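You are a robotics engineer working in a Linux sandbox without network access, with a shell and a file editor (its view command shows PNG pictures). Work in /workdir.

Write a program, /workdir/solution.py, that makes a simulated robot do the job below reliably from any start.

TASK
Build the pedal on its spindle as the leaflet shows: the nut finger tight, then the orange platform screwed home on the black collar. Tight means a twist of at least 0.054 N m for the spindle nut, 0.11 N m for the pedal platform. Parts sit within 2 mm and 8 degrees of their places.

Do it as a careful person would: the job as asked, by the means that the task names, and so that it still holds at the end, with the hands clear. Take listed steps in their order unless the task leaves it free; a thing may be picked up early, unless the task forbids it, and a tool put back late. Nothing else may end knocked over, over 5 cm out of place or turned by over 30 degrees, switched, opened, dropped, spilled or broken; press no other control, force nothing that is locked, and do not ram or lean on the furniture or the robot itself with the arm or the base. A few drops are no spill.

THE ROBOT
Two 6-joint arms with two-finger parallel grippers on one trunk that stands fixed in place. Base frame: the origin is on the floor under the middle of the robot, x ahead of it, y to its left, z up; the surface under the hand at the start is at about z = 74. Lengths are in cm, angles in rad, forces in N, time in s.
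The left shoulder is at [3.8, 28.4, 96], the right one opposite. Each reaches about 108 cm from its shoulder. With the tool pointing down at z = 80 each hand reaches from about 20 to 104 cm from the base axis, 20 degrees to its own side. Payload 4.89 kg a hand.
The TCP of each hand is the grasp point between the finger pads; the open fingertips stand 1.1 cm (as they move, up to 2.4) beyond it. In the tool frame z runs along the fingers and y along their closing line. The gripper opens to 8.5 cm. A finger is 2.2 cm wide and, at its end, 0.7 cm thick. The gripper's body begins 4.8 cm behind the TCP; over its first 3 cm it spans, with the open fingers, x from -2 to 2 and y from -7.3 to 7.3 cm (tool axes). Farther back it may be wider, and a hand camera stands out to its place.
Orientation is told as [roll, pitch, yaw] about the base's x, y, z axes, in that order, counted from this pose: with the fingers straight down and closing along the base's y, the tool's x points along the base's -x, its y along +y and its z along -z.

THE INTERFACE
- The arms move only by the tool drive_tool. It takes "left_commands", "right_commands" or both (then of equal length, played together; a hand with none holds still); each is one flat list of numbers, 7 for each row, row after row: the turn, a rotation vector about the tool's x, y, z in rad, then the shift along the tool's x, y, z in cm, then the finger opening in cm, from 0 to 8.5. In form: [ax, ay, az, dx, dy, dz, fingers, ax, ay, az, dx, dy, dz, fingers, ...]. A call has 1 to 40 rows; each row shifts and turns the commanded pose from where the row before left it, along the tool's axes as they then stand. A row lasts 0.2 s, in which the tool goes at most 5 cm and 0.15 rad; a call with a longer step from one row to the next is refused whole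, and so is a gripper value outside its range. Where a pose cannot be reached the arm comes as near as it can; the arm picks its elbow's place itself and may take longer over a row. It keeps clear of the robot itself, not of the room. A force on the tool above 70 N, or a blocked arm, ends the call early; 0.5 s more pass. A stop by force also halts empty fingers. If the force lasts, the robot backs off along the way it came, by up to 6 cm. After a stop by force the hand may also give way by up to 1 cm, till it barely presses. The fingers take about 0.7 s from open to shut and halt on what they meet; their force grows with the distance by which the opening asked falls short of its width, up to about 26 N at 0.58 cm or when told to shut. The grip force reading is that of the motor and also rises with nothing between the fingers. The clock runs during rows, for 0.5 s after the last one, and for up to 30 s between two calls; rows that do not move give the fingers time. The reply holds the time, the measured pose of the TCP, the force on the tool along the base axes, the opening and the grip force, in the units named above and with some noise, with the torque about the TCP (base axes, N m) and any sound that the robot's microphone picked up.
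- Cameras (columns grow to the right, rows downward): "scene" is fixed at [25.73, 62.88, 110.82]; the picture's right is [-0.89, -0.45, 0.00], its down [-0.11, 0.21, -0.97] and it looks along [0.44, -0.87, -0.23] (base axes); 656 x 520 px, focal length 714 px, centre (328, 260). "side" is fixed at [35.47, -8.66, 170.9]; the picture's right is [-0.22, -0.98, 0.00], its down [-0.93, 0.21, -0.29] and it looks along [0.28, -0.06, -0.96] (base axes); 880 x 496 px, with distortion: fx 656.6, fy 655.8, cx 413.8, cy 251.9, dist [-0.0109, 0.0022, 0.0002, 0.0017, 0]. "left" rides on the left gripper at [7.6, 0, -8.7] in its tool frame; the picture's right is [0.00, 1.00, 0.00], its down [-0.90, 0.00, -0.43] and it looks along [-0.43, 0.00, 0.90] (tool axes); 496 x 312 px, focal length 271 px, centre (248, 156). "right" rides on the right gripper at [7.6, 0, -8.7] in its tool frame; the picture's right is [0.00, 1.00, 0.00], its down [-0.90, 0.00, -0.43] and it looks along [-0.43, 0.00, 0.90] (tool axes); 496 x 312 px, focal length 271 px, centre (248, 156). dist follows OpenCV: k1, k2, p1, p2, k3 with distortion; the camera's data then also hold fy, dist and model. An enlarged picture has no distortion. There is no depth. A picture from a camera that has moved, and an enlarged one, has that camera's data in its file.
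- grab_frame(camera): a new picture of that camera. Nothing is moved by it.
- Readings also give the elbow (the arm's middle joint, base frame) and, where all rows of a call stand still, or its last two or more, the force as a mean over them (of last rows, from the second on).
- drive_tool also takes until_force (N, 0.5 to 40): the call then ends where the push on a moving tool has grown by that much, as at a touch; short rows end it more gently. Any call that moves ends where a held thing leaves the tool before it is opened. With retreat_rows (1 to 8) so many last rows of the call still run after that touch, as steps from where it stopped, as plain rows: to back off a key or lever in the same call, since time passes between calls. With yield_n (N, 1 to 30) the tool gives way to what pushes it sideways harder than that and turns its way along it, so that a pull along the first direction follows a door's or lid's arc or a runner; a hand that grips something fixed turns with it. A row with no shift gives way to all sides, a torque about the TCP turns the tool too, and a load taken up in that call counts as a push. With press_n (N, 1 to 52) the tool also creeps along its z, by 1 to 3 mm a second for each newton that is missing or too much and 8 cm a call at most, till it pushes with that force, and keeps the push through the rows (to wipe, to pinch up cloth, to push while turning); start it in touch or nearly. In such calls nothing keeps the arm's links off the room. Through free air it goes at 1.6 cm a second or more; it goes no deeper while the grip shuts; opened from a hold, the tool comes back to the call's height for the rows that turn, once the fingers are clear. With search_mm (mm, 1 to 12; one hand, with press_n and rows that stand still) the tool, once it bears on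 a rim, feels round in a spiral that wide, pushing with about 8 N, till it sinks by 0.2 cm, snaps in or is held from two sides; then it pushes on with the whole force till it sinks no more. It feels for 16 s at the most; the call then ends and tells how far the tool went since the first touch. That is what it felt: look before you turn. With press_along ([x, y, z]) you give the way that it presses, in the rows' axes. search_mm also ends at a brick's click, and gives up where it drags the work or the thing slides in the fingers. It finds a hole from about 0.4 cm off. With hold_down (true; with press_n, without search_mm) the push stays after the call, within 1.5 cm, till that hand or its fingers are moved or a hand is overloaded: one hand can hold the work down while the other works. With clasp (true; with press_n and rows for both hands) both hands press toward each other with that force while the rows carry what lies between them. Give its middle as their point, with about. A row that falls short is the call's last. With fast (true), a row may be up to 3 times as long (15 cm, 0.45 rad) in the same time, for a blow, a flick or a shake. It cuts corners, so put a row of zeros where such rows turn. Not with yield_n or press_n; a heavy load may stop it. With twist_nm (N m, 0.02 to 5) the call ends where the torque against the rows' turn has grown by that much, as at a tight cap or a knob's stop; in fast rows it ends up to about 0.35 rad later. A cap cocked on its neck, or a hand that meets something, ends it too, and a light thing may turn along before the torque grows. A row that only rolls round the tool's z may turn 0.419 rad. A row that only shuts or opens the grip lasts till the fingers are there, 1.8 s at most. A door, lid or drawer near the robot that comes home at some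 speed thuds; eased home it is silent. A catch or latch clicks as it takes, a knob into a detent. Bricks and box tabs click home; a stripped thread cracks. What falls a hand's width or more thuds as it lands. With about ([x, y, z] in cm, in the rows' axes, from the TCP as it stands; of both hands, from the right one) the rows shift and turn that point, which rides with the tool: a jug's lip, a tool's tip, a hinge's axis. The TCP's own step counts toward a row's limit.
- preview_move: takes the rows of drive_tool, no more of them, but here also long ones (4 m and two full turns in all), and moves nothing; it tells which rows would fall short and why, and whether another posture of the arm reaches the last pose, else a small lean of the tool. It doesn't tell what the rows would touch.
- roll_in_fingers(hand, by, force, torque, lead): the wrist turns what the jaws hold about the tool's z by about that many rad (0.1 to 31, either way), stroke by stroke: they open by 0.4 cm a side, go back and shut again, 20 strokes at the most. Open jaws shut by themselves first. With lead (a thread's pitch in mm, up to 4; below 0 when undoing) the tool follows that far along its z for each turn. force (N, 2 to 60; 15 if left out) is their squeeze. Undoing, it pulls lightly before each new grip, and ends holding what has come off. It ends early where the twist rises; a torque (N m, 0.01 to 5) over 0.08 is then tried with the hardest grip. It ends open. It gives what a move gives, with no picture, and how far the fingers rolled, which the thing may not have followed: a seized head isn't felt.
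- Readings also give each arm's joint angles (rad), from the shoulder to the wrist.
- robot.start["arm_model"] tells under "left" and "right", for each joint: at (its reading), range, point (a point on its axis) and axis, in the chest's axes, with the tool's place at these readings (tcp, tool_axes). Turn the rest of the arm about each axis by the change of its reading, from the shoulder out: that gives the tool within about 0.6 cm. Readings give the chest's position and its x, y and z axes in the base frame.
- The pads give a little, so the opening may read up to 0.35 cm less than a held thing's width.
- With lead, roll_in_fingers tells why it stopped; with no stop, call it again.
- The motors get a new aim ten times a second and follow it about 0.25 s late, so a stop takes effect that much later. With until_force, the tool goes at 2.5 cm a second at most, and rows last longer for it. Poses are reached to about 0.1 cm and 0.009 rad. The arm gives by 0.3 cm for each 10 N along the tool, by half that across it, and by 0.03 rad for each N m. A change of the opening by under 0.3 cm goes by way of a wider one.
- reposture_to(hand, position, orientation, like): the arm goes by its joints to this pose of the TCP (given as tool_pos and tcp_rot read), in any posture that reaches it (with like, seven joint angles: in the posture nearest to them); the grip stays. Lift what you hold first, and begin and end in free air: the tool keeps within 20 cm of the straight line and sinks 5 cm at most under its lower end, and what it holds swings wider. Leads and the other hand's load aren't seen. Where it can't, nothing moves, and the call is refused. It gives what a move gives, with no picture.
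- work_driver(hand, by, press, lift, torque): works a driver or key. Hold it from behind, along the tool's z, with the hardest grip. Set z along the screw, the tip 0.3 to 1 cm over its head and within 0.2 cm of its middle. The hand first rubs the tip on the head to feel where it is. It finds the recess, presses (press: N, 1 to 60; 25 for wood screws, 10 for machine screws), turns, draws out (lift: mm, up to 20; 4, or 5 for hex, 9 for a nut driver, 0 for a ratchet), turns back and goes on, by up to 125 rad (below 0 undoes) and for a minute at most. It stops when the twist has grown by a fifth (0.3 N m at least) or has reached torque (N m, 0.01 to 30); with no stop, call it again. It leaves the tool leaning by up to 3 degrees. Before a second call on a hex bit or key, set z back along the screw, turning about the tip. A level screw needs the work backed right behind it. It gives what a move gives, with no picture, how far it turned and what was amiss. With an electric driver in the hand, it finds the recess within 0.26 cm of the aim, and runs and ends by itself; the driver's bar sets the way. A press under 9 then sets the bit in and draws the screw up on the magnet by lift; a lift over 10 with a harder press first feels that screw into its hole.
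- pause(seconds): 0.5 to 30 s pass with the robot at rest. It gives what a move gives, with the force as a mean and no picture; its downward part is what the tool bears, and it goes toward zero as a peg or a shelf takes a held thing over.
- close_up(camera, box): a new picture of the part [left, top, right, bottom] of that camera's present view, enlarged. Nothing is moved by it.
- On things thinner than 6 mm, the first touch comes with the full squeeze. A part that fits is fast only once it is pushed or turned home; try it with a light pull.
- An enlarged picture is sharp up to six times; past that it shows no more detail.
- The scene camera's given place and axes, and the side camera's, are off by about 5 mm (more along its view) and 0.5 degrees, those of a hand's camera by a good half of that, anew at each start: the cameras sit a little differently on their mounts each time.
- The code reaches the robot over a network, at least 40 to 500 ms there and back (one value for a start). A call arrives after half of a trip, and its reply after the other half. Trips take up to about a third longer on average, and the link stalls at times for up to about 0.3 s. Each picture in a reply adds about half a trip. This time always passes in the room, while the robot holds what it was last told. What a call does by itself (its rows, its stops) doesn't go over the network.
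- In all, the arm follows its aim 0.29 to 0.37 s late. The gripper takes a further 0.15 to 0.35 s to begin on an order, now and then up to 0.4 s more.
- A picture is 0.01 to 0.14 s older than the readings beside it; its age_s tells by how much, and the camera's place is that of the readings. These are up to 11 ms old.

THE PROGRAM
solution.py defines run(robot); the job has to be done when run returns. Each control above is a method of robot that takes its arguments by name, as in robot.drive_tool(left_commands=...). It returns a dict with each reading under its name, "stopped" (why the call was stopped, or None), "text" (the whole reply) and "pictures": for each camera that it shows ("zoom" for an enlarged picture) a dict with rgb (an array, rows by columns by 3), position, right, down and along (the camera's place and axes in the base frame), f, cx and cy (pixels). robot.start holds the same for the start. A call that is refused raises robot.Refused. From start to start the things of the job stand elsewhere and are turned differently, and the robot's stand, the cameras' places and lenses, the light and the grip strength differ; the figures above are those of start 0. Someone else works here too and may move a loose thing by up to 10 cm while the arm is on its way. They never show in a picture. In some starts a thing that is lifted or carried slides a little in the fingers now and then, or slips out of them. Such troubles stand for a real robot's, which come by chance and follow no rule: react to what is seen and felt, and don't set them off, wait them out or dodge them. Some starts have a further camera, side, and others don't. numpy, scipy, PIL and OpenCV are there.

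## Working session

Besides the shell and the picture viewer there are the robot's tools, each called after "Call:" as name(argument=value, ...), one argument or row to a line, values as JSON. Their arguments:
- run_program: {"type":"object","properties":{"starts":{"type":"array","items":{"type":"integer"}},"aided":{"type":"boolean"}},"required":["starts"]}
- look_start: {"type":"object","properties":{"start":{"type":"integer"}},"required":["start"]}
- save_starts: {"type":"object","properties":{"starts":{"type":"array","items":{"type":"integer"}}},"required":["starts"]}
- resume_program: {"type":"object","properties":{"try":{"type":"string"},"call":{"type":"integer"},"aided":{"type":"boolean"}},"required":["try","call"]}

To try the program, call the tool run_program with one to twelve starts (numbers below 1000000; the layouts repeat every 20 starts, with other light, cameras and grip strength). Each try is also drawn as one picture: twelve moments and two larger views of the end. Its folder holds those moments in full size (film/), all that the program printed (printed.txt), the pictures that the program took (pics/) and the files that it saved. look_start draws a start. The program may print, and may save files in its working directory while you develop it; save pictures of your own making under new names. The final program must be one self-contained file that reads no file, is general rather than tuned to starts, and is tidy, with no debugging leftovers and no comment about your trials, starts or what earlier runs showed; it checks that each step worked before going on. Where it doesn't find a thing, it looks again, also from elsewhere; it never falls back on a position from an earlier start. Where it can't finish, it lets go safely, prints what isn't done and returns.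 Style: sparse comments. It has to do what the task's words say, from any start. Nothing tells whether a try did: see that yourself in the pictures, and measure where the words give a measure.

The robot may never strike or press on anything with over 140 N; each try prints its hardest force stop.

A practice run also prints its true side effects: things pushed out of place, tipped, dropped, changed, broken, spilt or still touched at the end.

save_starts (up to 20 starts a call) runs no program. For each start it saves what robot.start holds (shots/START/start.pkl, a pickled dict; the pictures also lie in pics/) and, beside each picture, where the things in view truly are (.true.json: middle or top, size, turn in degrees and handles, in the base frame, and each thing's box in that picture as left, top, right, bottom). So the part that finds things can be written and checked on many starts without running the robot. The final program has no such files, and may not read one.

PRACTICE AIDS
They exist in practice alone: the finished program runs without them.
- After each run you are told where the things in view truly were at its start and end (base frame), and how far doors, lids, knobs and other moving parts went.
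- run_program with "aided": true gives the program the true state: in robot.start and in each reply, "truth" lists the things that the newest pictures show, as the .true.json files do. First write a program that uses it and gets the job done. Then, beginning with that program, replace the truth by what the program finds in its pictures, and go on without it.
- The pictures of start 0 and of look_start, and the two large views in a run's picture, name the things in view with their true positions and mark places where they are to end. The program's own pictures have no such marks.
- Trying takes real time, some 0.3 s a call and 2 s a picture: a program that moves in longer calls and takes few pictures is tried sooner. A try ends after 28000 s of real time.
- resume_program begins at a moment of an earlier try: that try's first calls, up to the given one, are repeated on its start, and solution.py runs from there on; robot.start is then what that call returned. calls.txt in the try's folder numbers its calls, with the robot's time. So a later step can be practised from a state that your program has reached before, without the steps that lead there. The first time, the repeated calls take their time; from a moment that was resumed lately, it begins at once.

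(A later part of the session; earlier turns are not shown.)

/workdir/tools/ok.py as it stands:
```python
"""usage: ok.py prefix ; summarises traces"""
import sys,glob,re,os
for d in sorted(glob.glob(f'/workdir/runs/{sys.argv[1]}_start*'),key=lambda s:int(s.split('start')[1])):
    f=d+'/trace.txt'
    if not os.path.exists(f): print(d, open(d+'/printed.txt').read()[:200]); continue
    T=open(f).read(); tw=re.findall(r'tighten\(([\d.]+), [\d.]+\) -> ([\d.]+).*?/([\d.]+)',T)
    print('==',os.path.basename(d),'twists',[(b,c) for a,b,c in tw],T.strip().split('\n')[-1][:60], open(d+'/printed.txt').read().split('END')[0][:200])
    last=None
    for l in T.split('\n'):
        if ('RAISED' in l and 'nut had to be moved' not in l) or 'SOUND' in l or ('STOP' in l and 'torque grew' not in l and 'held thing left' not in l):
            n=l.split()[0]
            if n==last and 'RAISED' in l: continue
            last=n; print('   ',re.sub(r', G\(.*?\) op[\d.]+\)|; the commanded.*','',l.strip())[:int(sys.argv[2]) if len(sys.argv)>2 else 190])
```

```bash
cd /workdir; for r in 030_start3 030_start12; do grep -B7 -A1 "STOP drive_tool stopped in row 2[0-9]" runs/$r/trace.txt | grep -E "pick\(|take|pick ->|STOP|grip" | sed -e 's/, /,/g' | cut -c1-330; echo; done; python3 tools/ok.py 029 | grep -v "^==" 
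```

```text
n201 t325  l.pick(<collar [73.7,1.47,75.1] tilt90 yaw-160 m0.55 e5.8>,G([73.61,1.44,76.94] yp(-2.80,0.26) w2.16 op3.16))
n210 t345    l.grip(2.160) -> 2.150 | at [73.59,1.39,76.75] d[-0.02,-0.05,-0.07] F[-0.7,1.2,-0.6] Tz-0.02 gap2.15/26.8
n210 t345   l.take(<collar [73.7,1.47,75.1] tilt90 yaw-160 m0.55 e5.8>,G([73.61,1.44,76.94] yp(-2.80,0.26) w2.16 op3.16)) -> None | at [73.59,1.39,76.75] d[-0.02,-0.05,-0.07] F[-0.7,1.2,-0.6] Tz-0.02 gap2.15/26.8 load[-0.3,0.0,1.62] bot[10.39,3.73,0.28]
n211 t347  pick -> None | at [73.64,1.42,78.97] d[0.02,-0.02,-0.03] F[0.7,-0.2,-0.4] Tz0.02 gap2.15/27.3 pic56
      STOP drive_tool stopped in row 28 (left hand): the held thing left the tool; the commanded pose is now the measured one

n230 t367  l.pick(<collar [75.44,7.31,75.72] tilt0 yaw0 m0.54 e7.2>,G([75.46,7.82,77.46] yp(-1.60,-0.27) w2.16 op3.16))
n239 t390    l.grip(2.160) -> 2.180 | at [75.43,7.81,77.35] d[-0.03,-0.01,0.01] F[0.4,0.2,0.0] Tz0.0 gap2.18/19.4
n239 t390   l.take(<collar [75.44,7.31,75.72] tilt0 yaw0 m0.54 e7.2>,G([75.46,7.82,77.46] yp(-1.60,-0.27) w2.16 op3.16)) -> None | at [75.43,7.81,77.35] d[-0.03,-0.01,0.01] F[0.4,0.2,0.0] Tz0.0 gap2.18/19.4 load[-0.05,0.0,1.7] bot[1.25,4.32,-0.0]
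n240 t392  pick -> None | at [75.49,7.87,79.54] d[0.02,0.04,0.0] F[-0.5,0.1,-0.4] Tz0.02 gap2.18/19.6 pic67
      STOP drive_tool stopped in row 23 (left hand): the held thing left the tool; the commanded pose is now the measured one
n431 t696  l.pick(<sleeve [80.93,7.54,74.53] tilt90 yaw145 m0.64 e3.9>,G([79.32,8.68,76.39] yp(2.53,0.92) w1.01 op1.61))
n438 t711    l.grip(1.010) -> 1.000 | at [79.3,8.66,76.35] d[-0.02,-0.02,0.08] F[0.6,0.2,2.5] Tz-0.01 gap1.0/19.2
n438 t711   l.take(<sleeve [80.93,7.54,74.53] tilt90 yaw145 m0.64 e3.9>,G([79.32,8.68,76.39] yp(2.53,0.92) w1.01 op1.61)) -> None | at [79.3,8.66,76.35] d[-0.02,-0.02,0.08] F[0.6,0.2,2.5] Tz-0.01 gap1.0/19.2 load[-0.26,0.0,2.68] bot[7.64,3.89,-0.3]
n439 t713  pick -> None | at [79.28,8.7,78.46] d[-0.03,0.02,-0.01] F[0.1,-0.1,0.5] Tz-0.01 gap1.0/19.1 pic115
      STOP drive_tool stopped in row 25 (left hand): the held thing left the tool; the commanded pose is now the measured one

    n184  l.pick(<bearing [66.24, 21.12, 75.09] tilt0 yaw0 m0.76 e7.8>, G([66.24, 21.12, 77.32] yp(0.09,-0.00) w1.29 op2.29)) RAISED Mishap the bearing has been moved
    n336 l.fetch(bearing, [bearing, nut]) RAISED Mishap the bearing had to be moved first
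    n285  r.pick(<nut [55.16, -6.54, 74.33] tilt0 yaw30 m0.60 e3.0>, G([55.16, -6.54, 76.54] yp(-0.01,0.00) w0.99 op1.99)) RAISED Mishap the nut has been moved
```

```bash
cd /workdir && ls && wc -l src/*.py && cat tools/build.sh && cat src/10_base.py src/20_plates.py
```

```text
__pycache__
base.py
devlog.py
devrun.py
devutil.py
keep
pics
prog.py
runs
shots
solution.py
src
start0
tools
view
  295 src/10_base.py
  106 src/20_plates.py
   53 src/30_survey.py
  266 src/40_parts.py
  168 src/50_bench.py
  139 src/60_grasps.py
  228 src/70_hand.py
  270 src/80_job.py
 1525 total
#!/bin/sh
cd /workdir; cat src/*.py > prog.py
"""Builds the pedal on its spindle. Lengths are in cm, angles in rad, forces in N, twists in N m."""
import functools
import itertools
from collections import namedtuple

import cv2
import numpy as np
from scipy.optimize import least_squares, minimize
from scipy.spatial.transform import Rotation

UP = np.array([0., 0., 1.])
DOWN = np.diag([-1., 1., -1.])
CAMERA_AT = np.array([7.63, 0., -8.68])
CAMERA_AXES = np.array([[0, 1, 0], [-.9026, 0, -.4304], [-.4304, 0, .9026]]).T
FOCAL, WIDTH, HEIGHT = 271., 496, 312
OPEN = 8.5


class Mishap(Exception):
    """A step went otherwise than planned; it may be tried again."""


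class GiveUp(Exception):
    """The job cannot be carried on."""


# ---- Geometry

def rot(vector):
    return Rotation.from_rotvec(vector).as_matrix()


def unit(vector):
    vector = np.asarray(vector, float)
    return vector / np.linalg.norm(vector, axis=-1, keepdims=True)


def heading(yaw):
    return np.array([np.cos(yaw), np.sin(yaw), 0.])


def bearing_of(vector):
    return np.arctan2(vector[1], vector[0])


def at_height(point, z):
    return np.array([point[0], point[1], z], float)


def apart(a, b):
    """The distance between two points as seen from above."""
    return np.linalg.norm((np.asarray(a) - b)[..., :2], axis=-1)


def wrap(angle, period=2 * np.pi):
    return (angle + period / 2) % period - period / 2


def ramp(value, start, full):
    return np.clip((value - start) / (full - start), 0, 1)


def level_grid(x_range, y_range, z, cell):
    x, y = np.meshgrid(np.arange(*x_range, cell), np.arange(*y_range, cell), indexing='ij')
    return np.stack([x, y, np.full_like(x, z)], -1)


def circle(radius, height):
    """Points round the z axis, and the steps between them."""
    angles = np.linspace(0, 2 * np.pi, int(radius * 40) + 6, endpoint=False)
    spokes = np.stack([np.cos(angles), np.sin(angles), 0 * angles], -1)
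    return radius * spokes + height * UP, np.cross(UP, spokes) * radius * angles[1]


def line(start, end, spacing=.13):
    start, end = np.asarray(start, float), np.asarray(end, float)
    n = max(2, int(np.linalg.norm(end - start) / spacing))
    return start + (np.arange(n)[:, None] + .5) / n * (end - start), np.tile((end - start) / n, (n, 1))


def fill_hull(image, pixels, value):
    cv2.fillConvexPoly(image, cv2.convexHull((pixels * 16).round().astype(np.int32)), float(value), shift=4)


# ---- The arm, its gripper and its camera

def pointing(yaw=0., pitch=0.):
    """Tool axes with the fingers down; a positive pitch raises the camera's side."""
    return rot([0, 0, yaw]) @ rot([0, pitch, 0]) @ DOWN


def yaw_and_pitch(axes):
    yaw = np.arctan2(-axes[0, 1], axes[1, 1])
    return np.array([yaw, np.arctan2(-axes[:, 2] @ heading(yaw), -axes[2, 2])])


def viewpoint(point, axes, distance):
    """Where the TCP has to be for the camera to look straight at this point."""
    return np.asarray(point, float) - axes @ (CAMERA_AXES[:, 2] * distance + CAMERA_AT)


def tip_reach(gap):
    """How far the fingertips stand beyond the TCP at this opening."""
    return float(np.interp(gap, [1.5, 2.5, 4, 6, 8.5], [2.41, 2.39, 2.24, 1.89, 1.07]))


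def finger_boxes(gap, opening):
    """The x, y and z ranges, in the tool's axes, that one finger sweeps between two openings."""
    tip, inner, outer = tip_reach(gap), gap / 2, opening / 2
    return [[(-1.1, 1.1), (inner, outer + .7), (tip - .7, tip)],
            [(-1.1, 1.1), (inner, outer + 1.35), (tip - 3.75, tip - .7)],
            [(-1.6, 1.6), (inner + .4, outer + 3.2), (tip - 5.7, tip - 3.2)],
            [(-2.1, 2.1), (0, min(7.3, outer + 5.4)), (-7.8, tip - 5.6)]]


BODY_BOXES = [[(-3.4, 3.4), (0, 7.2), (-10, -7.5)], [(-6.3, 10.8), (0, 3.), (-12, -7.5)],
              [(-4.5, 4.5), (0, 4.5), (-18, -10)], [(-7, 7), (0, 7), (-31, -17)]]


class Arm:
    """One arm; keeps track of the commanded pose from which the rows count."""

    def __init__(self, robot, side, readings):
        self.robot, self.side, self.readings = robot, side, readings
        self.sign = 1 if side == 'left' else -1
        self.opening = min(OPEN, self.read('finger_gap'))
        self.aim, self.aim_axes = self.pose()
        self.mount, self.grey = np.zeros(7), np.zeros(3)

    def read(self, name):
        return self.readings[f'{self.side}_{name}']

    def pose(self):
        axes = Rotation.from_euler('xyz', self.read('tcp_rot')).as_matrix() @ DOWN
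        return np.array(self.read('tool_pos'), float), axes

    def note(self, reply):
        self.readings.update(reply)
        return reply['stopped']

    def commands(self, rows):
        return {f'{self.side}_commands': [float(x) for row in rows for x in row]}

    def drive(self, rows, **options):
        for first in range(0, len(rows), 40):
            stop = self.note(self.robot.drive_tool(**self.commands(rows[first:first + 40]), **options))
            if stop:
                return stop
        return None

    def rows_for(self, path, turn_step=.14):
        """Rows through these waypoints, with shifts in the tenths of a mm that the robot works in."""
        rows, here, axes = [], self.aim, self.aim_axes
        for goal, goal_axes, step in path:
            start, turn = here, Rotation.from_matrix(axes.T @ goal_axes).as_rotvec()
            n = int(np.ceil(max(np.linalg.norm(goal - start) / step, np.linalg.norm(turn) / turn_step) - 1e-6))
            for i in range(1, n + 1):
                shift = np.round((start + (goal - start) * i / n - here) @ axes, 2)
                rows.append([*(turn / n), *shift, self.opening])
                here, axes = here + axes @ shift, axes @ rot(turn / n)
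        return rows

    def follow(self, path, **options):
        """Drives through (position, axes, step) waypoints; returns why it stopped, if it did."""
        start = self.aim
        stop = self.drive(self.rows_for(path) + [[0] * 6 + [self.opening]], **options)
        self.aim, self.aim_axes = path[-1][:2]
        actual, axes = self.pose()
        if stop and "row's line" in stop and len(path) == 1:
            way = unit(self.aim - start)
            self.aim = start + way * ((actual - start) @ way)
        elif stop or 'press_n' in options:
            self.aim, self.aim_axes = actual, axes
        return stop

    def go(self, path):
        """Follows a path through free air, and makes sure that the tool has arrived."""
        goal, axes, _ = path[-1]
        for _ in range(3):
            stop = self.follow(path)
            if stop:
                raise Mishap(stop)
            actual, actual_axes = self.pose()
            twist = Rotation.from_matrix(axes.T @ actual_axes).as_rotvec()
            if np.linalg.norm(actual - goal) < .35 and np.linalg.norm(twist) < .03:
                self.aim, self.aim_axes = goal + .3 * (actual - goal), axes @ rot(.3 * twist)
                return
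            self.aim, self.aim_axes, path = actual, actual_axes, path[-1:]
        raise Mishap('a pose is out of reach')

    def move(self, goal, axes=None, step=4.):
        self.go([(goal, self.aim_axes if axes is None else axes, step)])

    def settle(self, goal, axes, within=.045):
        """Comes closer to a pose than one move does; slight leans get the joints off their dead spots."""
        self.move(goal, axes, .5)
        for k in range(8):
            miss = (goal - self.pose()[0]) * [1, 1, 0]
            if np.linalg.norm(miss) < within:
                return
            self.follow([(self.aim + .5 * miss, rot(.005 * heading(2.4 * k)) @ axes, .5)])

    def feel(self, goal, force, step=.2, axes=None):
        """Moves toward the goal until the tool meets this force; tells whether it did."""
        return self.follow([(goal, self.aim_axes if axes is None else axes, step)], until_force=force)

    def reaches(self, path):
        rows = self.rows_for([(goal, axes, 400) for goal, axes, _ in path], np.pi)
        try:
            return 'every row is in reach' in self.robot.preview_move(**self.commands(rows))['text']
        except self.robot.Refused:
            return False

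    def repose(self, goal, axes, like):
        """Goes to a pose by the joints, in the posture nearest to these joint angles."""
        orientation = Rotation.from_matrix(axes @ DOWN).as_euler('xyz').tolist()
        try:
            self.note(self.robot.reposture_to(hand=self.side, position=goal.tolist(), orientation=orientation,
                                              like=list(like)))
        except self.robot.Refused as refusal:
            raise Mishap(str(refusal))
        self.aim, self.aim_axes = self.pose()

    def fingers(self, opening):
        self.opening = opening
        self.drive([[0] * 6 + [opening]])
        return self.read('finger_gap')

    def look(self, at=None, zoom=1.):
        if zoom == 1:
            return View(self, self.robot.grab_frame(camera=self.side)['pictures'][self.side])
        half = np.array([WIDTH, HEIGHT]) / zoom / 2
        middle = np.clip(View(self).project(at), half, [WIDTH, HEIGHT] - half)
        box = [int(round(x)) for x in (*(middle - half), *(middle + half))]
        return View(self, self.robot.close_up(camera=self.side, box=box)['pictures']['zoom'])


class View:
    """A hand camera's picture with the pose that the hand had."""
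    table_tint = np.array([-.25, -.25])

    def __init__(self, arm, picture=None):
        picture = picture or dict(rgb=np.zeros((HEIGHT, WIDTH, 3)), f=FOCAL, cx=WIDTH / 2, cy=HEIGHT / 2)
        self.arm, self.rgb = arm, picture['rgb'].astype(np.float32)
        self.nominal_f, self.centre = picture['f'], np.array([picture['cx'], picture['cy']]) - .5
        self.tcp, self.tool = arm.pose()
        self.gap = arm.read('finger_gap')
        self.set_mount(arm.mount)

    def set_mount(self, mount):
        self.origin = self.tcp + self.tool @ (CAMERA_AT + mount[3:6])
        self.axes = self.tool @ CAMERA_AXES @ rot(mount[:3])
        self.f = self.nominal_f * (1 + mount[6])

    def project(self, points):
        q = (np.asarray(points, float) - self.origin) @ self.axes
        return q[..., :2] / np.maximum(q[..., 2:], .1) * self.f + self.centre

    def on_level(self, pixels, z):
        pixels = (np.asarray(pixels, float) - self.centre) / self.f
        rays = np.concatenate([pixels, np.ones_like(pixels[..., :1])], -1) @ self.axes.T
        return self.origin + rays * (z - self.origin[2]) / rays[..., 2:]

    def scale(self, point):
        return self.f / np.linalg.norm(point - self.origin)

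    def inside(self, pixels, margin=1):
        height, width = self.rgb.shape[:2]
        return np.all((pixels >= margin) & (pixels <= [width - 1 - margin, height - 1 - margin]), -1)

    def sample(self, pixels, image=None):
        image = self.rgb if image is None else image
        grid = np.asarray(pixels, np.float32).reshape(-1, pixels.shape[-2], 2)
        values = cv2.remap(image, grid, None, cv2.INTER_LINEAR, borderMode=cv2.BORDER_REPLICATE)
        return values.reshape(pixels.shape[:-1] + image.shape[2:])

    def past_fingers(self, margin=.3):
        """One where the hand's own fingers do not block the view, else zero."""
        mask = np.ones(self.rgb.shape[:2], np.float32)
        for box, side in itertools.product(finger_boxes(self.gap, self.gap), (-1, 1)):
            corners = np.array(list(itertools.product(*(np.array(box) + [-margin, margin])))) * [1, side, 1]
            fill_hull(mask, self.project(self.tcp + corners @ self.tool.T), 0)
        return mask

    def tones(self):
        """Per pixel: log lightness, and red and blue against green, all counted from the trays' grey."""
        level = np.log(cv2.GaussianBlur(self.rgb, (0, 0), .7) + 4) - self.arm.grey
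        light, tint = level.mean(2), level[..., ::2] - level[..., 1:2]
        table = np.linalg.norm(tint - self.table_tint, axis=-1) < .1
        ground = (table | (np.linalg.norm(tint, axis=-1) < .1)) & (abs(light) < .5)
        if ground.mean() > .2:
            light -= np.median((light - .17 * table)[ground])
        return np.dstack([light, tint]).astype(np.float32)


# ---- The stand and the trays, found by their corner screws

SCREW_Z, SCREW_R, SCREW_HEAD = 74.9, .375, .1
PLATES = {'stand': (6.4, 8.4), 'small parts': (14.4, 9.4), 'large parts': (14.4, 11.4)}
CORNERS = np.array([[-1, -1], [1, -1], [1, 1], [-1, 1]]) / 2


def ring_kernel(inner, outer, cell):
    n = int(outer / cell + 1)
    r = np.hypot(*np.mgrid[-n:n + 1, -n:n + 1]) * cell
    kernel = np.clip((outer - r) / cell + .5, 0, 1) * np.clip((r - inner) / cell + .5, 0, 1)
    return (kernel / kernel.sum()).astype(np.float32)


def peaks(score, floor, spacing, most):
    top = (score >= cv2.dilate(score, np.ones((spacing, spacing), np.uint8))) & (score > floor)
    found = np.argwhere(top)
    return found[np.argsort(-score[top])[:most]]


def find_screws(view):
    """Places of bright, screw-sized dots on an even, darker ground."""
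    cell = .12
    grid = level_grid((30, 105), (-65, 65), SCREW_Z, cell)
    pixels = view.project(grid)
    level = view.sample(pixels, np.log(view.rgb.min(2) + 12))
    ring = ring_kernel(.62, .8, cell)
    ground = cv2.filter2D(level, -1, ring)
    spread = np.sqrt(np.maximum(cv2.filter2D(level ** 2, -1, ring) - ground ** 2, 0))
    score = cv2.filter2D(level, -1, ring_kernel(-1, .36, cell)) - ground - 1.5 * spread
    score[~view.inside(pixels, 4)] = 0
    return grid[tuple(peaks(score, .1, 7, 120).T)]


def centre_screw(view, guess):
    """The pixel at the middle of the screw head near this place, or None if its rim is not whole."""
    angles = np.linspace(0, 2 * np.pi, 32, endpoint=False)
    spokes = np.stack([np.cos(angles), np.sin(angles), 0 * angles], -1)
    radii = np.linspace(.2, .66, 24)
    grey, middle = view.rgb.min(2), np.array(guess, float)
    for _ in range(4):
        pixels = view.project(middle + spokes[:, None] * radii[:, None])
        if not view.inside(pixels).all():
            return None
        fall = np.maximum(-np.diff(view.sample(pixels, grey), axis=1), 0) ** 3 + 1e-6
        rim = fall @ (radii[1:] + radii[:-1]) / 2 / fall.sum(1)
        shift = 2 * rim @ spokes / len(rim)
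        middle += shift
    if np.std(rim - spokes @ shift) > .04 or abs(rim.mean() - SCREW_R) > .1:
        return None
    return view.project(middle)


class Plate:
    """A plate that is screwed to the table at its four corners."""

    def __init__(self, name, middle, yaw):
        self.name, self.middle, self.yaw = name, np.array(middle, float), yaw
        self.pitch = np.array(PLATES[name])

    def place(self, xy):
        xy = np.asarray(xy, float)
        return self.middle + xy[..., :1] * heading(self.yaw) + xy[..., 1:] * heading(self.yaw + np.pi / 2)

    def screws(self):
        return self.place(CORNERS * self.pitch)

    def corners(self, margin=0.):
        return self.place(CORNERS * (self.pitch + 1.6 + 2 * margin))

    def covers(self, point, margin=0.):
        local = (point - self.middle) @ rot(UP * self.yaw)
        return np.all(abs(local[..., :2]) < self.pitch / 2 + .8 + margin, -1)

    def border(self):
        along = np.linspace(.15, .85, 8)[:, None, None]
        return self.screws() * along + np.roll(self.screws(), 1, 0) * (1 - along)

    def looks_right(self, view):
        pixels = view.project(self.border())
        seen = view.inside(pixels)
        if seen.mean() < .5:
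            return False
        red, green, blue = np.log(view.sample(pixels)[seen] + 5).T
        if self.name == 'stand':
            return np.mean((blue - red > .3) & (blue > green)) > .55
        return np.mean((abs(blue - red) < .45) & (abs(2 * green - blue - red) < .25) & (green < 5)) > .55


def find_plates(view):
    """Every plate of which this view shows at least three screws, as (screws seen, plate)."""
    dots = find_screws(view)
    apart = np.linalg.norm(dots[:, None] - dots, axis=-1)
    found = []
    for name, (a, b) in PLATES.items():
        for corner, first in np.argwhere(abs(apart - a) < .35):
            fits = (abs(apart[corner] - b) < .35) & (abs(apart[first] - np.hypot(a, b)) < .4)
            for second in np.flatnonzero(fits):
                side = dots[first] - dots[corner]
                plate = Plate(name, (dots[first] + dots[second]) / 2, wrap(bearing_of(side), np.pi))
                count = np.sum(np.linalg.norm(plate.screws()[:, None] - dots, axis=-1).min(1) < .45)
                if plate.looks_right(view):
                    found.append((count, plate))
    return found
```

```bash
cd /workdir && cat src/30_survey.py src/40_parts.py
```

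```text
def best_plate(sightings, name, near=None):
    """The plate of this name that was seen most often and most fully."""
    named = [(n, p) for n, p in sightings if p.name == name and (near is None or apart(p.middle, near) < 30)]

    def votes(plate):
        return sum(n - 2.5 for n, p in named if apart(p.middle, plate.middle) < 1.2)
    return max((p for _, p in named), key=votes, default=None)


def calibrate(arms, views, plates):
    """Fits the two cameras' mounts and the plates' places to the screws in these views."""
    def unpack(x):
        for arm, mount in zip(arms, x[1:15].reshape(2, 7)):
            arm.mount = mount
        for view in views:
            view.set_mount(view.arm.mount)
        for plate, (px, py, yaw) in zip(plates, x[15:].reshape(-1, 3)):
            plate.middle, plate.yaw = np.array([px, py, x[0]]), yaw
        return np.concatenate([plate.screws() for plate in plates])

    def misfit(x):
        screws = unpack(x)
        errors = [(view.project(screws[k]) - pixel) * FOCAL / view.f for view, k, pixel in marks]
        return np.r_[np.ravel(errors), .1 * (x - first) / slack]

    first = np.r_[SCREW_Z, np.zeros(14), np.ravel([[*p.middle[:2], p.yaw] for p in plates])]
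    slack = np.r_[.3, [.02, .02, .02, .5, .5, .5, .01] * 2, [2., 2., .1] * len(plates)]
    x, dots = first, [find_screws(view) for view in views]
    for rough in (True, False):
        screws, marks = unpack(x), []
        for (view, seen), (k, screw) in itertools.product(zip(views, dots), enumerate(screws)):
            guess = min(seen, key=lambda dot: apart(dot, screw)) if rough and len(seen) else screw
            pixel = centre_screw(view, guess) if apart(guess, screw) < 1 else None
            if pixel is not None:
                marks.append((view, k, pixel))
        if any(sum(view.arm is arm and k < 4 for view, k, _ in marks) < 8 for arm in arms):
            return False
        fit = least_squares(misfit, x, loss='soft_l1' if rough else 'cauchy', f_scale=.3, x_scale=slack)
        x = fit.x
    unpack(x)
    return np.median(abs(fit.fun[:2 * len(marks)])) < .35


def balance_colours(arm, views, trays):
    """Takes the colour that the trays have in this arm's camera as its neutral grey."""
    points, samples = np.concatenate([tray.border() for tray in trays]), []
    for view in views:
        if view.arm is arm:
            pixels = view.project(points)
            samples.append(view.sample(pixels)[view.inside(pixels) & (view.sample(pixels, view.past_fingers()) > .9)])
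    arm.grey = np.median(np.log(np.concatenate(samples) + 4), 0)


# ---- The parts, and fitting their outlines to pictures

def join(curves):
    return tuple(np.concatenate(column) for column in zip(*curves))


class Kind:
    """A sort of turned part: cylinders (radius, from, to) along its axis, and circles on its two end faces."""
    grain, flats, zoom = 1., 0, 6.
    sight = np.array([.06, .12, .2, .35, .55, .8, 1.1, 1.5])

    def __init__(self, name, half, cylinders, circles, colour, grip):
        self.name, self.half, self.cylinders, self.colour = name, half, cylinders, colour
        self.radius, self.reversible = cylinders[0][0], len(cylinders) == 1
        self.width = 2 * self.radius
        self.grip_at, self.grip_depth = grip
        self.handle = next((low, high) for _, low, high in cylinders if low < self.grip_at < high)
        self.rims = join([circle(r, end * half) for r in circles for end in (-1, 1)] + self.curves())

    def curves(self):
        return [circle(r, h) for r, *ends in self.cylinders for h in ends]

    def flanks(self, across):
        return [(r * across, low, high) for r, low, high in self.cylinders]

    def solid(self, points):
        out, along = np.hypot(points[..., 0], points[..., 1]), points[..., 2]
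        within = [(out < r - .01) & (along > low + .005) & (along < high - .005) for r, low, high in self.cylinders]
        return np.any(within, 0)

    def stances(self):
        """The ways in which such a part may rest."""
        whole = np.linspace(0, 2 * np.pi, 24, endpoint=False)
        found = [rot(UP * yaw) for yaw in (whole[:12] / 3 if self.flats else [0])]
        found += [rot(UP * yaw) @ rot([0, np.pi / 2, 0]) for yaw in whole[:12 if self.reversible else 24]]
        for tilt in (.5, 1.) if self.reversible else (.5, 1., 2.1, 2.6):
            found += [rot(UP * yaw) @ rot([0, tilt, 0]) for yaw in whole[::2]]
        return found + ([] if self.reversible else [rot([0, np.pi, 0])])

    def outline(self, eye):
        """The edges seen from this point in the part's axes, as points and short tangents."""
        flanks = self.flanks(unit(np.cross(UP, eye) + 1e-9))
        points, tangents = join([self.rims] + [line(s * out + low * UP, s * out + high * UP, .13 * self.grain)
                                               for out, low, high in flanks for s in (-1, 1)])
        seen = ~self.solid(points + unit(eye - points) * self.sight[:, None, None]).any(0)
        return points[seen], tangents[seen]


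class Hexagon(Kind):
    """A nut; its x axis runs through two corners of its outline, and the fingers close along that line."""
    flats = 6

    def corners(self):
        return [heading(k * np.pi / 3) * self.radius / np.cos(np.pi / 6) for k in range(6)]

    def curves(self):
        corners = self.corners()
        return [line(corners[k] + h * UP, corners[k - 1] + h * UP) for k in range(6) for h in self.cylinders[0][1:]]

    def flanks(self, across):
        return [(max(self.corners(), key=lambda corner: corner @ across), *self.cylinders[0][1:])]


class Frame(Kind):
    """The platform: an eight-sided frame with a cross bar round a hub; its x axis is square to the frame."""
    grain, flats, zoom = 2.5, 2, 2.
    sight = np.r_[.08, np.arange(.2, 3, .25), np.arange(3, 9, .4)]
    thickness, outer = .8, [(.9, 5.05), (3.3, 5.05), (4.72, 3.63), (4.72, -2.33), (3.3, -3.75), (.9, -3.75)]
    windows = ([(.9, 4.5), (3.07, 4.5), (4.17, 3.4), (4.17, .95), (.9, .95)],
               [(.9, .35), (4.17, .35), (4.17, -2.1), (3.07, -3.2), (.9, -3.2)])

    def curves(self):
        curves = [circle(self.radius, -self.half)]
        for side, face in itertools.product((-1, 1), (-self.thickness, self.thickness)):
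            for chain in (self.outer, *self.windows):
                corners = [(face, side * y, z) for y, z in chain]
                curves += [line(a, b, .3) for a, b in zip(corners, corners[1:])]
            curves += [line((face, side * y, z), (0, side * y, z), .3) for y, z in self.outer[1:-1]]
        return curves

    def bars(self):
        """The frame as convex pieces, each given by its corners."""
        rims = [(self.outer[k:k + 2], np.clip(self.outer[k:k + 2], (.9, -3.2), (4.17, 4.5))) for k in range(5)]
        return [np.array([(face, side * y, z) for edge in edges for y, z in edge for face in (-.8, .8)])
                for edges in rims + [(self.windows[0][3:], self.windows[1][:2])] for side in (-1, 1)]

    def solid(self, points):
        y, z = abs(points[..., 1]), abs(points[..., 2] - .65)
        depth = np.minimum(np.minimum(4.72 - y, 4.4 - z), (7.7 - y - z) / np.sqrt(2))
        bars = (depth > .01) & ((depth < .54) | (z < .29))
        return super().solid(points) | bars & (abs(points[..., 0]) < self.thickness - .01)

    def stances(self):
        whole = np.linspace(0, 2 * np.pi, 60, endpoint=False)
        return [rot(UP * yaw) for yaw in whole[:30]] + [rot(UP * yaw) @ rot([0, np.pi / 2, 0]) for yaw in whole]


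def green(light, red, blue):
    return ramp(red, -.4, -.55) * ramp(blue, -.3, -.42)


def black(light, red, blue):
    return ramp(light, -.65, -1.) * ramp(np.hypot(red, blue), .4, .25)


def brass(light, red, blue):
    return ramp(blue, -.45, -.65) * ramp(abs(red - .33), .32, .2)


def steel(light, red, blue):
    return ramp(light, .22, .45) * ramp(red, -.15, -.08) * ramp(blue, -.35, -.25)


def steel_and_red(light, red, blue):
    return np.maximum(steel(light, red, blue), ramp(red, .2, .35) * ramp(blue, -.4, -.28))


def orange(light, red, blue):
    return ramp(red, .55, .7) * ramp(blue, -.2, -.35)


SEAL = Kind('seal', .2, [(.89, -.1, .1)], [.57, .82], green, (0, .65))
COLLAR = Kind('collar', .9, [(1.08, -.9, .1), (.75, .1, .9)], [.58], black, (-.4, .35))
BEARING = Kind('bearing', .25, [(.645, -.22, .22)], [.31, .42, .54], steel_and_red, (0, .18))
SLEEVE = Kind('sleeve', 1.1, [(.505, -1.09, 1.09)], [.32], brass, (0, .4))
NUT = Hexagon('nut', .35, [(.495, -.31, .31)], [.31], steel, (0, .2))
PLATFORM = Frame('platform', 5.05, [(.9, -5.05, .5), (.82, .5, 5.05)], [], orange, (3.95, 1.1))
KINDS = (SEAL, COLLAR, BEARING, SLEEVE, NUT, PLATFORM)


class Part:
    """A part in a pose; the last column of axes is the axis of its bore."""

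    def __init__(self, kind, middle, axes):
        self.kind, self.middle, self.axes = kind, np.asarray(middle, float), axes
        if kind.reversible and axes[2, 2] < 0:
            self.axes = axes @ rot([np.pi, 0, 0])
        self.evidence = self.match = 0.

    @property
    def tilt(self):
        return np.arccos(np.clip(self.axes[2, 2], -1, 1))

    @property
    def erect(self):
        return abs(self.axes[2, 2]) > .985

    @property
    def leaning(self):
        return not self.erect and abs(self.axes[2, 2]) > .15

    def points(self):
        return self.middle + self.kind.rims[0] @ self.axes.T

    def bottom(self):
        return self.middle - self.axes[:, 2] * self.kind.half

    def grip_point(self):
        return self.middle + self.axes[:, 2] * self.kind.grip_at

    def moved(self, shift, turn=(0, 0, 0)):
        return Part(self.kind, self.middle + shift, rot(turn) @ self.axes)


class Edges:
    """The strength and direction of a view's edges, blurred by so many cm at this point."""

    def __init__(self, view, point, blur):
        self.view = view
        self.scale = view.scale(point)
        sigma = max(.6, blur * self.scale)
        level = np.log(cv2.GaussianBlur(view.rgb, (0, 0), sigma) + 10)
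        gy, gx = np.gradient(level, axis=(0, 1))
        xx, yy, xy = (gx * gx).mean(2), (gy * gy).mean(2), (gx * gy).mean(2)
        size = np.sqrt(xx + yy) + 1e-6
        self.field = np.dstack([yy - xx, -2 * xy]) / (size * (size + .08 / np.hypot(sigma, 1)))[..., None]
        self.field = self.field.astype(np.float32)

    def expect(self, part):
        """The part's visible edge points in its own axes, their doubled directions, and their whole length."""
        points, tangents = part.kind.outline((self.view.origin - part.middle) @ part.axes)
        start = self.view.project(part.middle + points @ part.axes.T)
        step = (self.view.project(part.middle + (points + tangents) @ part.axes.T) - start) @ [1, 1j] / self.scale
        step *= self.view.inside(start)
        doubled = step ** 2 / (abs(step) + 1e-9)
        return points, np.stack([doubled.real, doubled.imag], -1), abs(step).sum()

    def support(self, points, doubled):
        return np.einsum('...nk,nk->...', self.view.sample(self.view.project(points), self.field), doubled)


def best_shift(part, edges, shifts):
    """The part moved by whichever of these shifts fits best."""
    total = length = 0
    for edge in edges:
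        points, doubled, size = edge.expect(part)
        total += edge.support(part.middle + points @ part.axes.T + shifts[:, None], doubled)
        length += size
    best = part.moved(shifts[np.argmax(total)])
    best.evidence, best.match = (total.max() - .2 * length) / len(edges), total.max() / max(length, 1e-6)
    return best


def refine(part, edges, freedoms, step=.06):
    """Fits the part to the edges; freedoms are rows of shift and turn along which it may move."""
    freedoms = np.array(freedoms, float)
    for size in (step, step / 2):
        expected = [edge.expect(part) for edge in edges]

        def cost(x):
            change = x @ freedoms
            axes = rot(change[3:]) @ part.axes
            return -sum(edge.support(part.middle + change[:3] + points @ axes.T, doubled)
                        for edge, (points, doubled, _) in zip(edges, expected))
        simplex = np.vstack([np.zeros(len(freedoms)), size * np.eye(len(freedoms))])
        fit = minimize(cost, simplex[0], method='Nelder-Mead',
                       options=dict(initial_simplex=simplex, xatol=.004, fatol=.01, maxfev=250))
        part = part.moved(*np.split(fit.x @ freedoms, 2))
    return best_shift(part, edges, np.zeros((1, 3)))


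def freedoms(part, shifts, turns):
    lever = max(part.kind.radius, part.kind.half)
    return [[*shift, 0, 0, 0] for shift in shifts] + [[0, 0, 0, *turn / lever] for turn in turns]


def all_freedoms(part):
    return freedoms(part, np.eye(3), part.axes.T[:3 if part.kind.flats else 2])


def fit_part(kind, spot, views, bench):
    """The pose of a part of this kind that best explains the views, near the first view's ray to this spot."""
    edges = [Edges(view, spot, .05 * kind.grain) for view in views]
    reach = .4 + .35 * max(kind.radius, kind.half)
    shifts = level_grid((-reach, reach), (-reach, reach), 0, .09 * kind.grain).reshape(-1, 3)
    pixel, guesses = views[0].project(spot), []
    for axes in kind.stances():
        rise = -(kind.rims[0] @ axes[2]).min()
        for floor in bench.floors_near(spot, 2.5 * kind.grain if abs(axes[2, 2]) > .99 else 0):
            guesses.append(best_shift(Part(kind, views[0].on_level(pixel, floor + rise), axes), edges, shifts))
    guesses.sort(key=lambda part: -part.evidence)
    edges, step = [Edges(view, spot, .025 * kind.grain) for view in views], .06 * kind.grain
    resting = [refine(guess, edges, freedoms(guess, np.eye(3)[:2], [UP] * (kind.flats > 0 or not guess.erect)), step)
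               for guess in [guess for guess in guesses if not guess.leaning][:3]]
    resting = max(resting, key=lambda part: part.evidence)
    free = max((refine(guess, edges, all_freedoms(guess), step) for guess in guesses[:3]), key=lambda p: p.evidence)
    if free.leaning and free.match > 1.1 * resting.match and free.evidence > 1.15 * resting.evidence:
        return free
    return resting


def colour_share(part, views):
    """How much of the part's outline is filled with its colour, in the middling view."""
    shares = []
    for view in views:
        mask = np.zeros(view.rgb.shape[:2], np.uint8)
        fill_hull(mask, view.project(part.points()), 1)
        if mask.any():
            shares.append(part.kind.colour(*view.tones()[mask > 0].T).mean())
    return np.median(shares) if shares else 0.


def plausible(part, views):
    return part.match > .3 and colour_share(part, views) > .2
```

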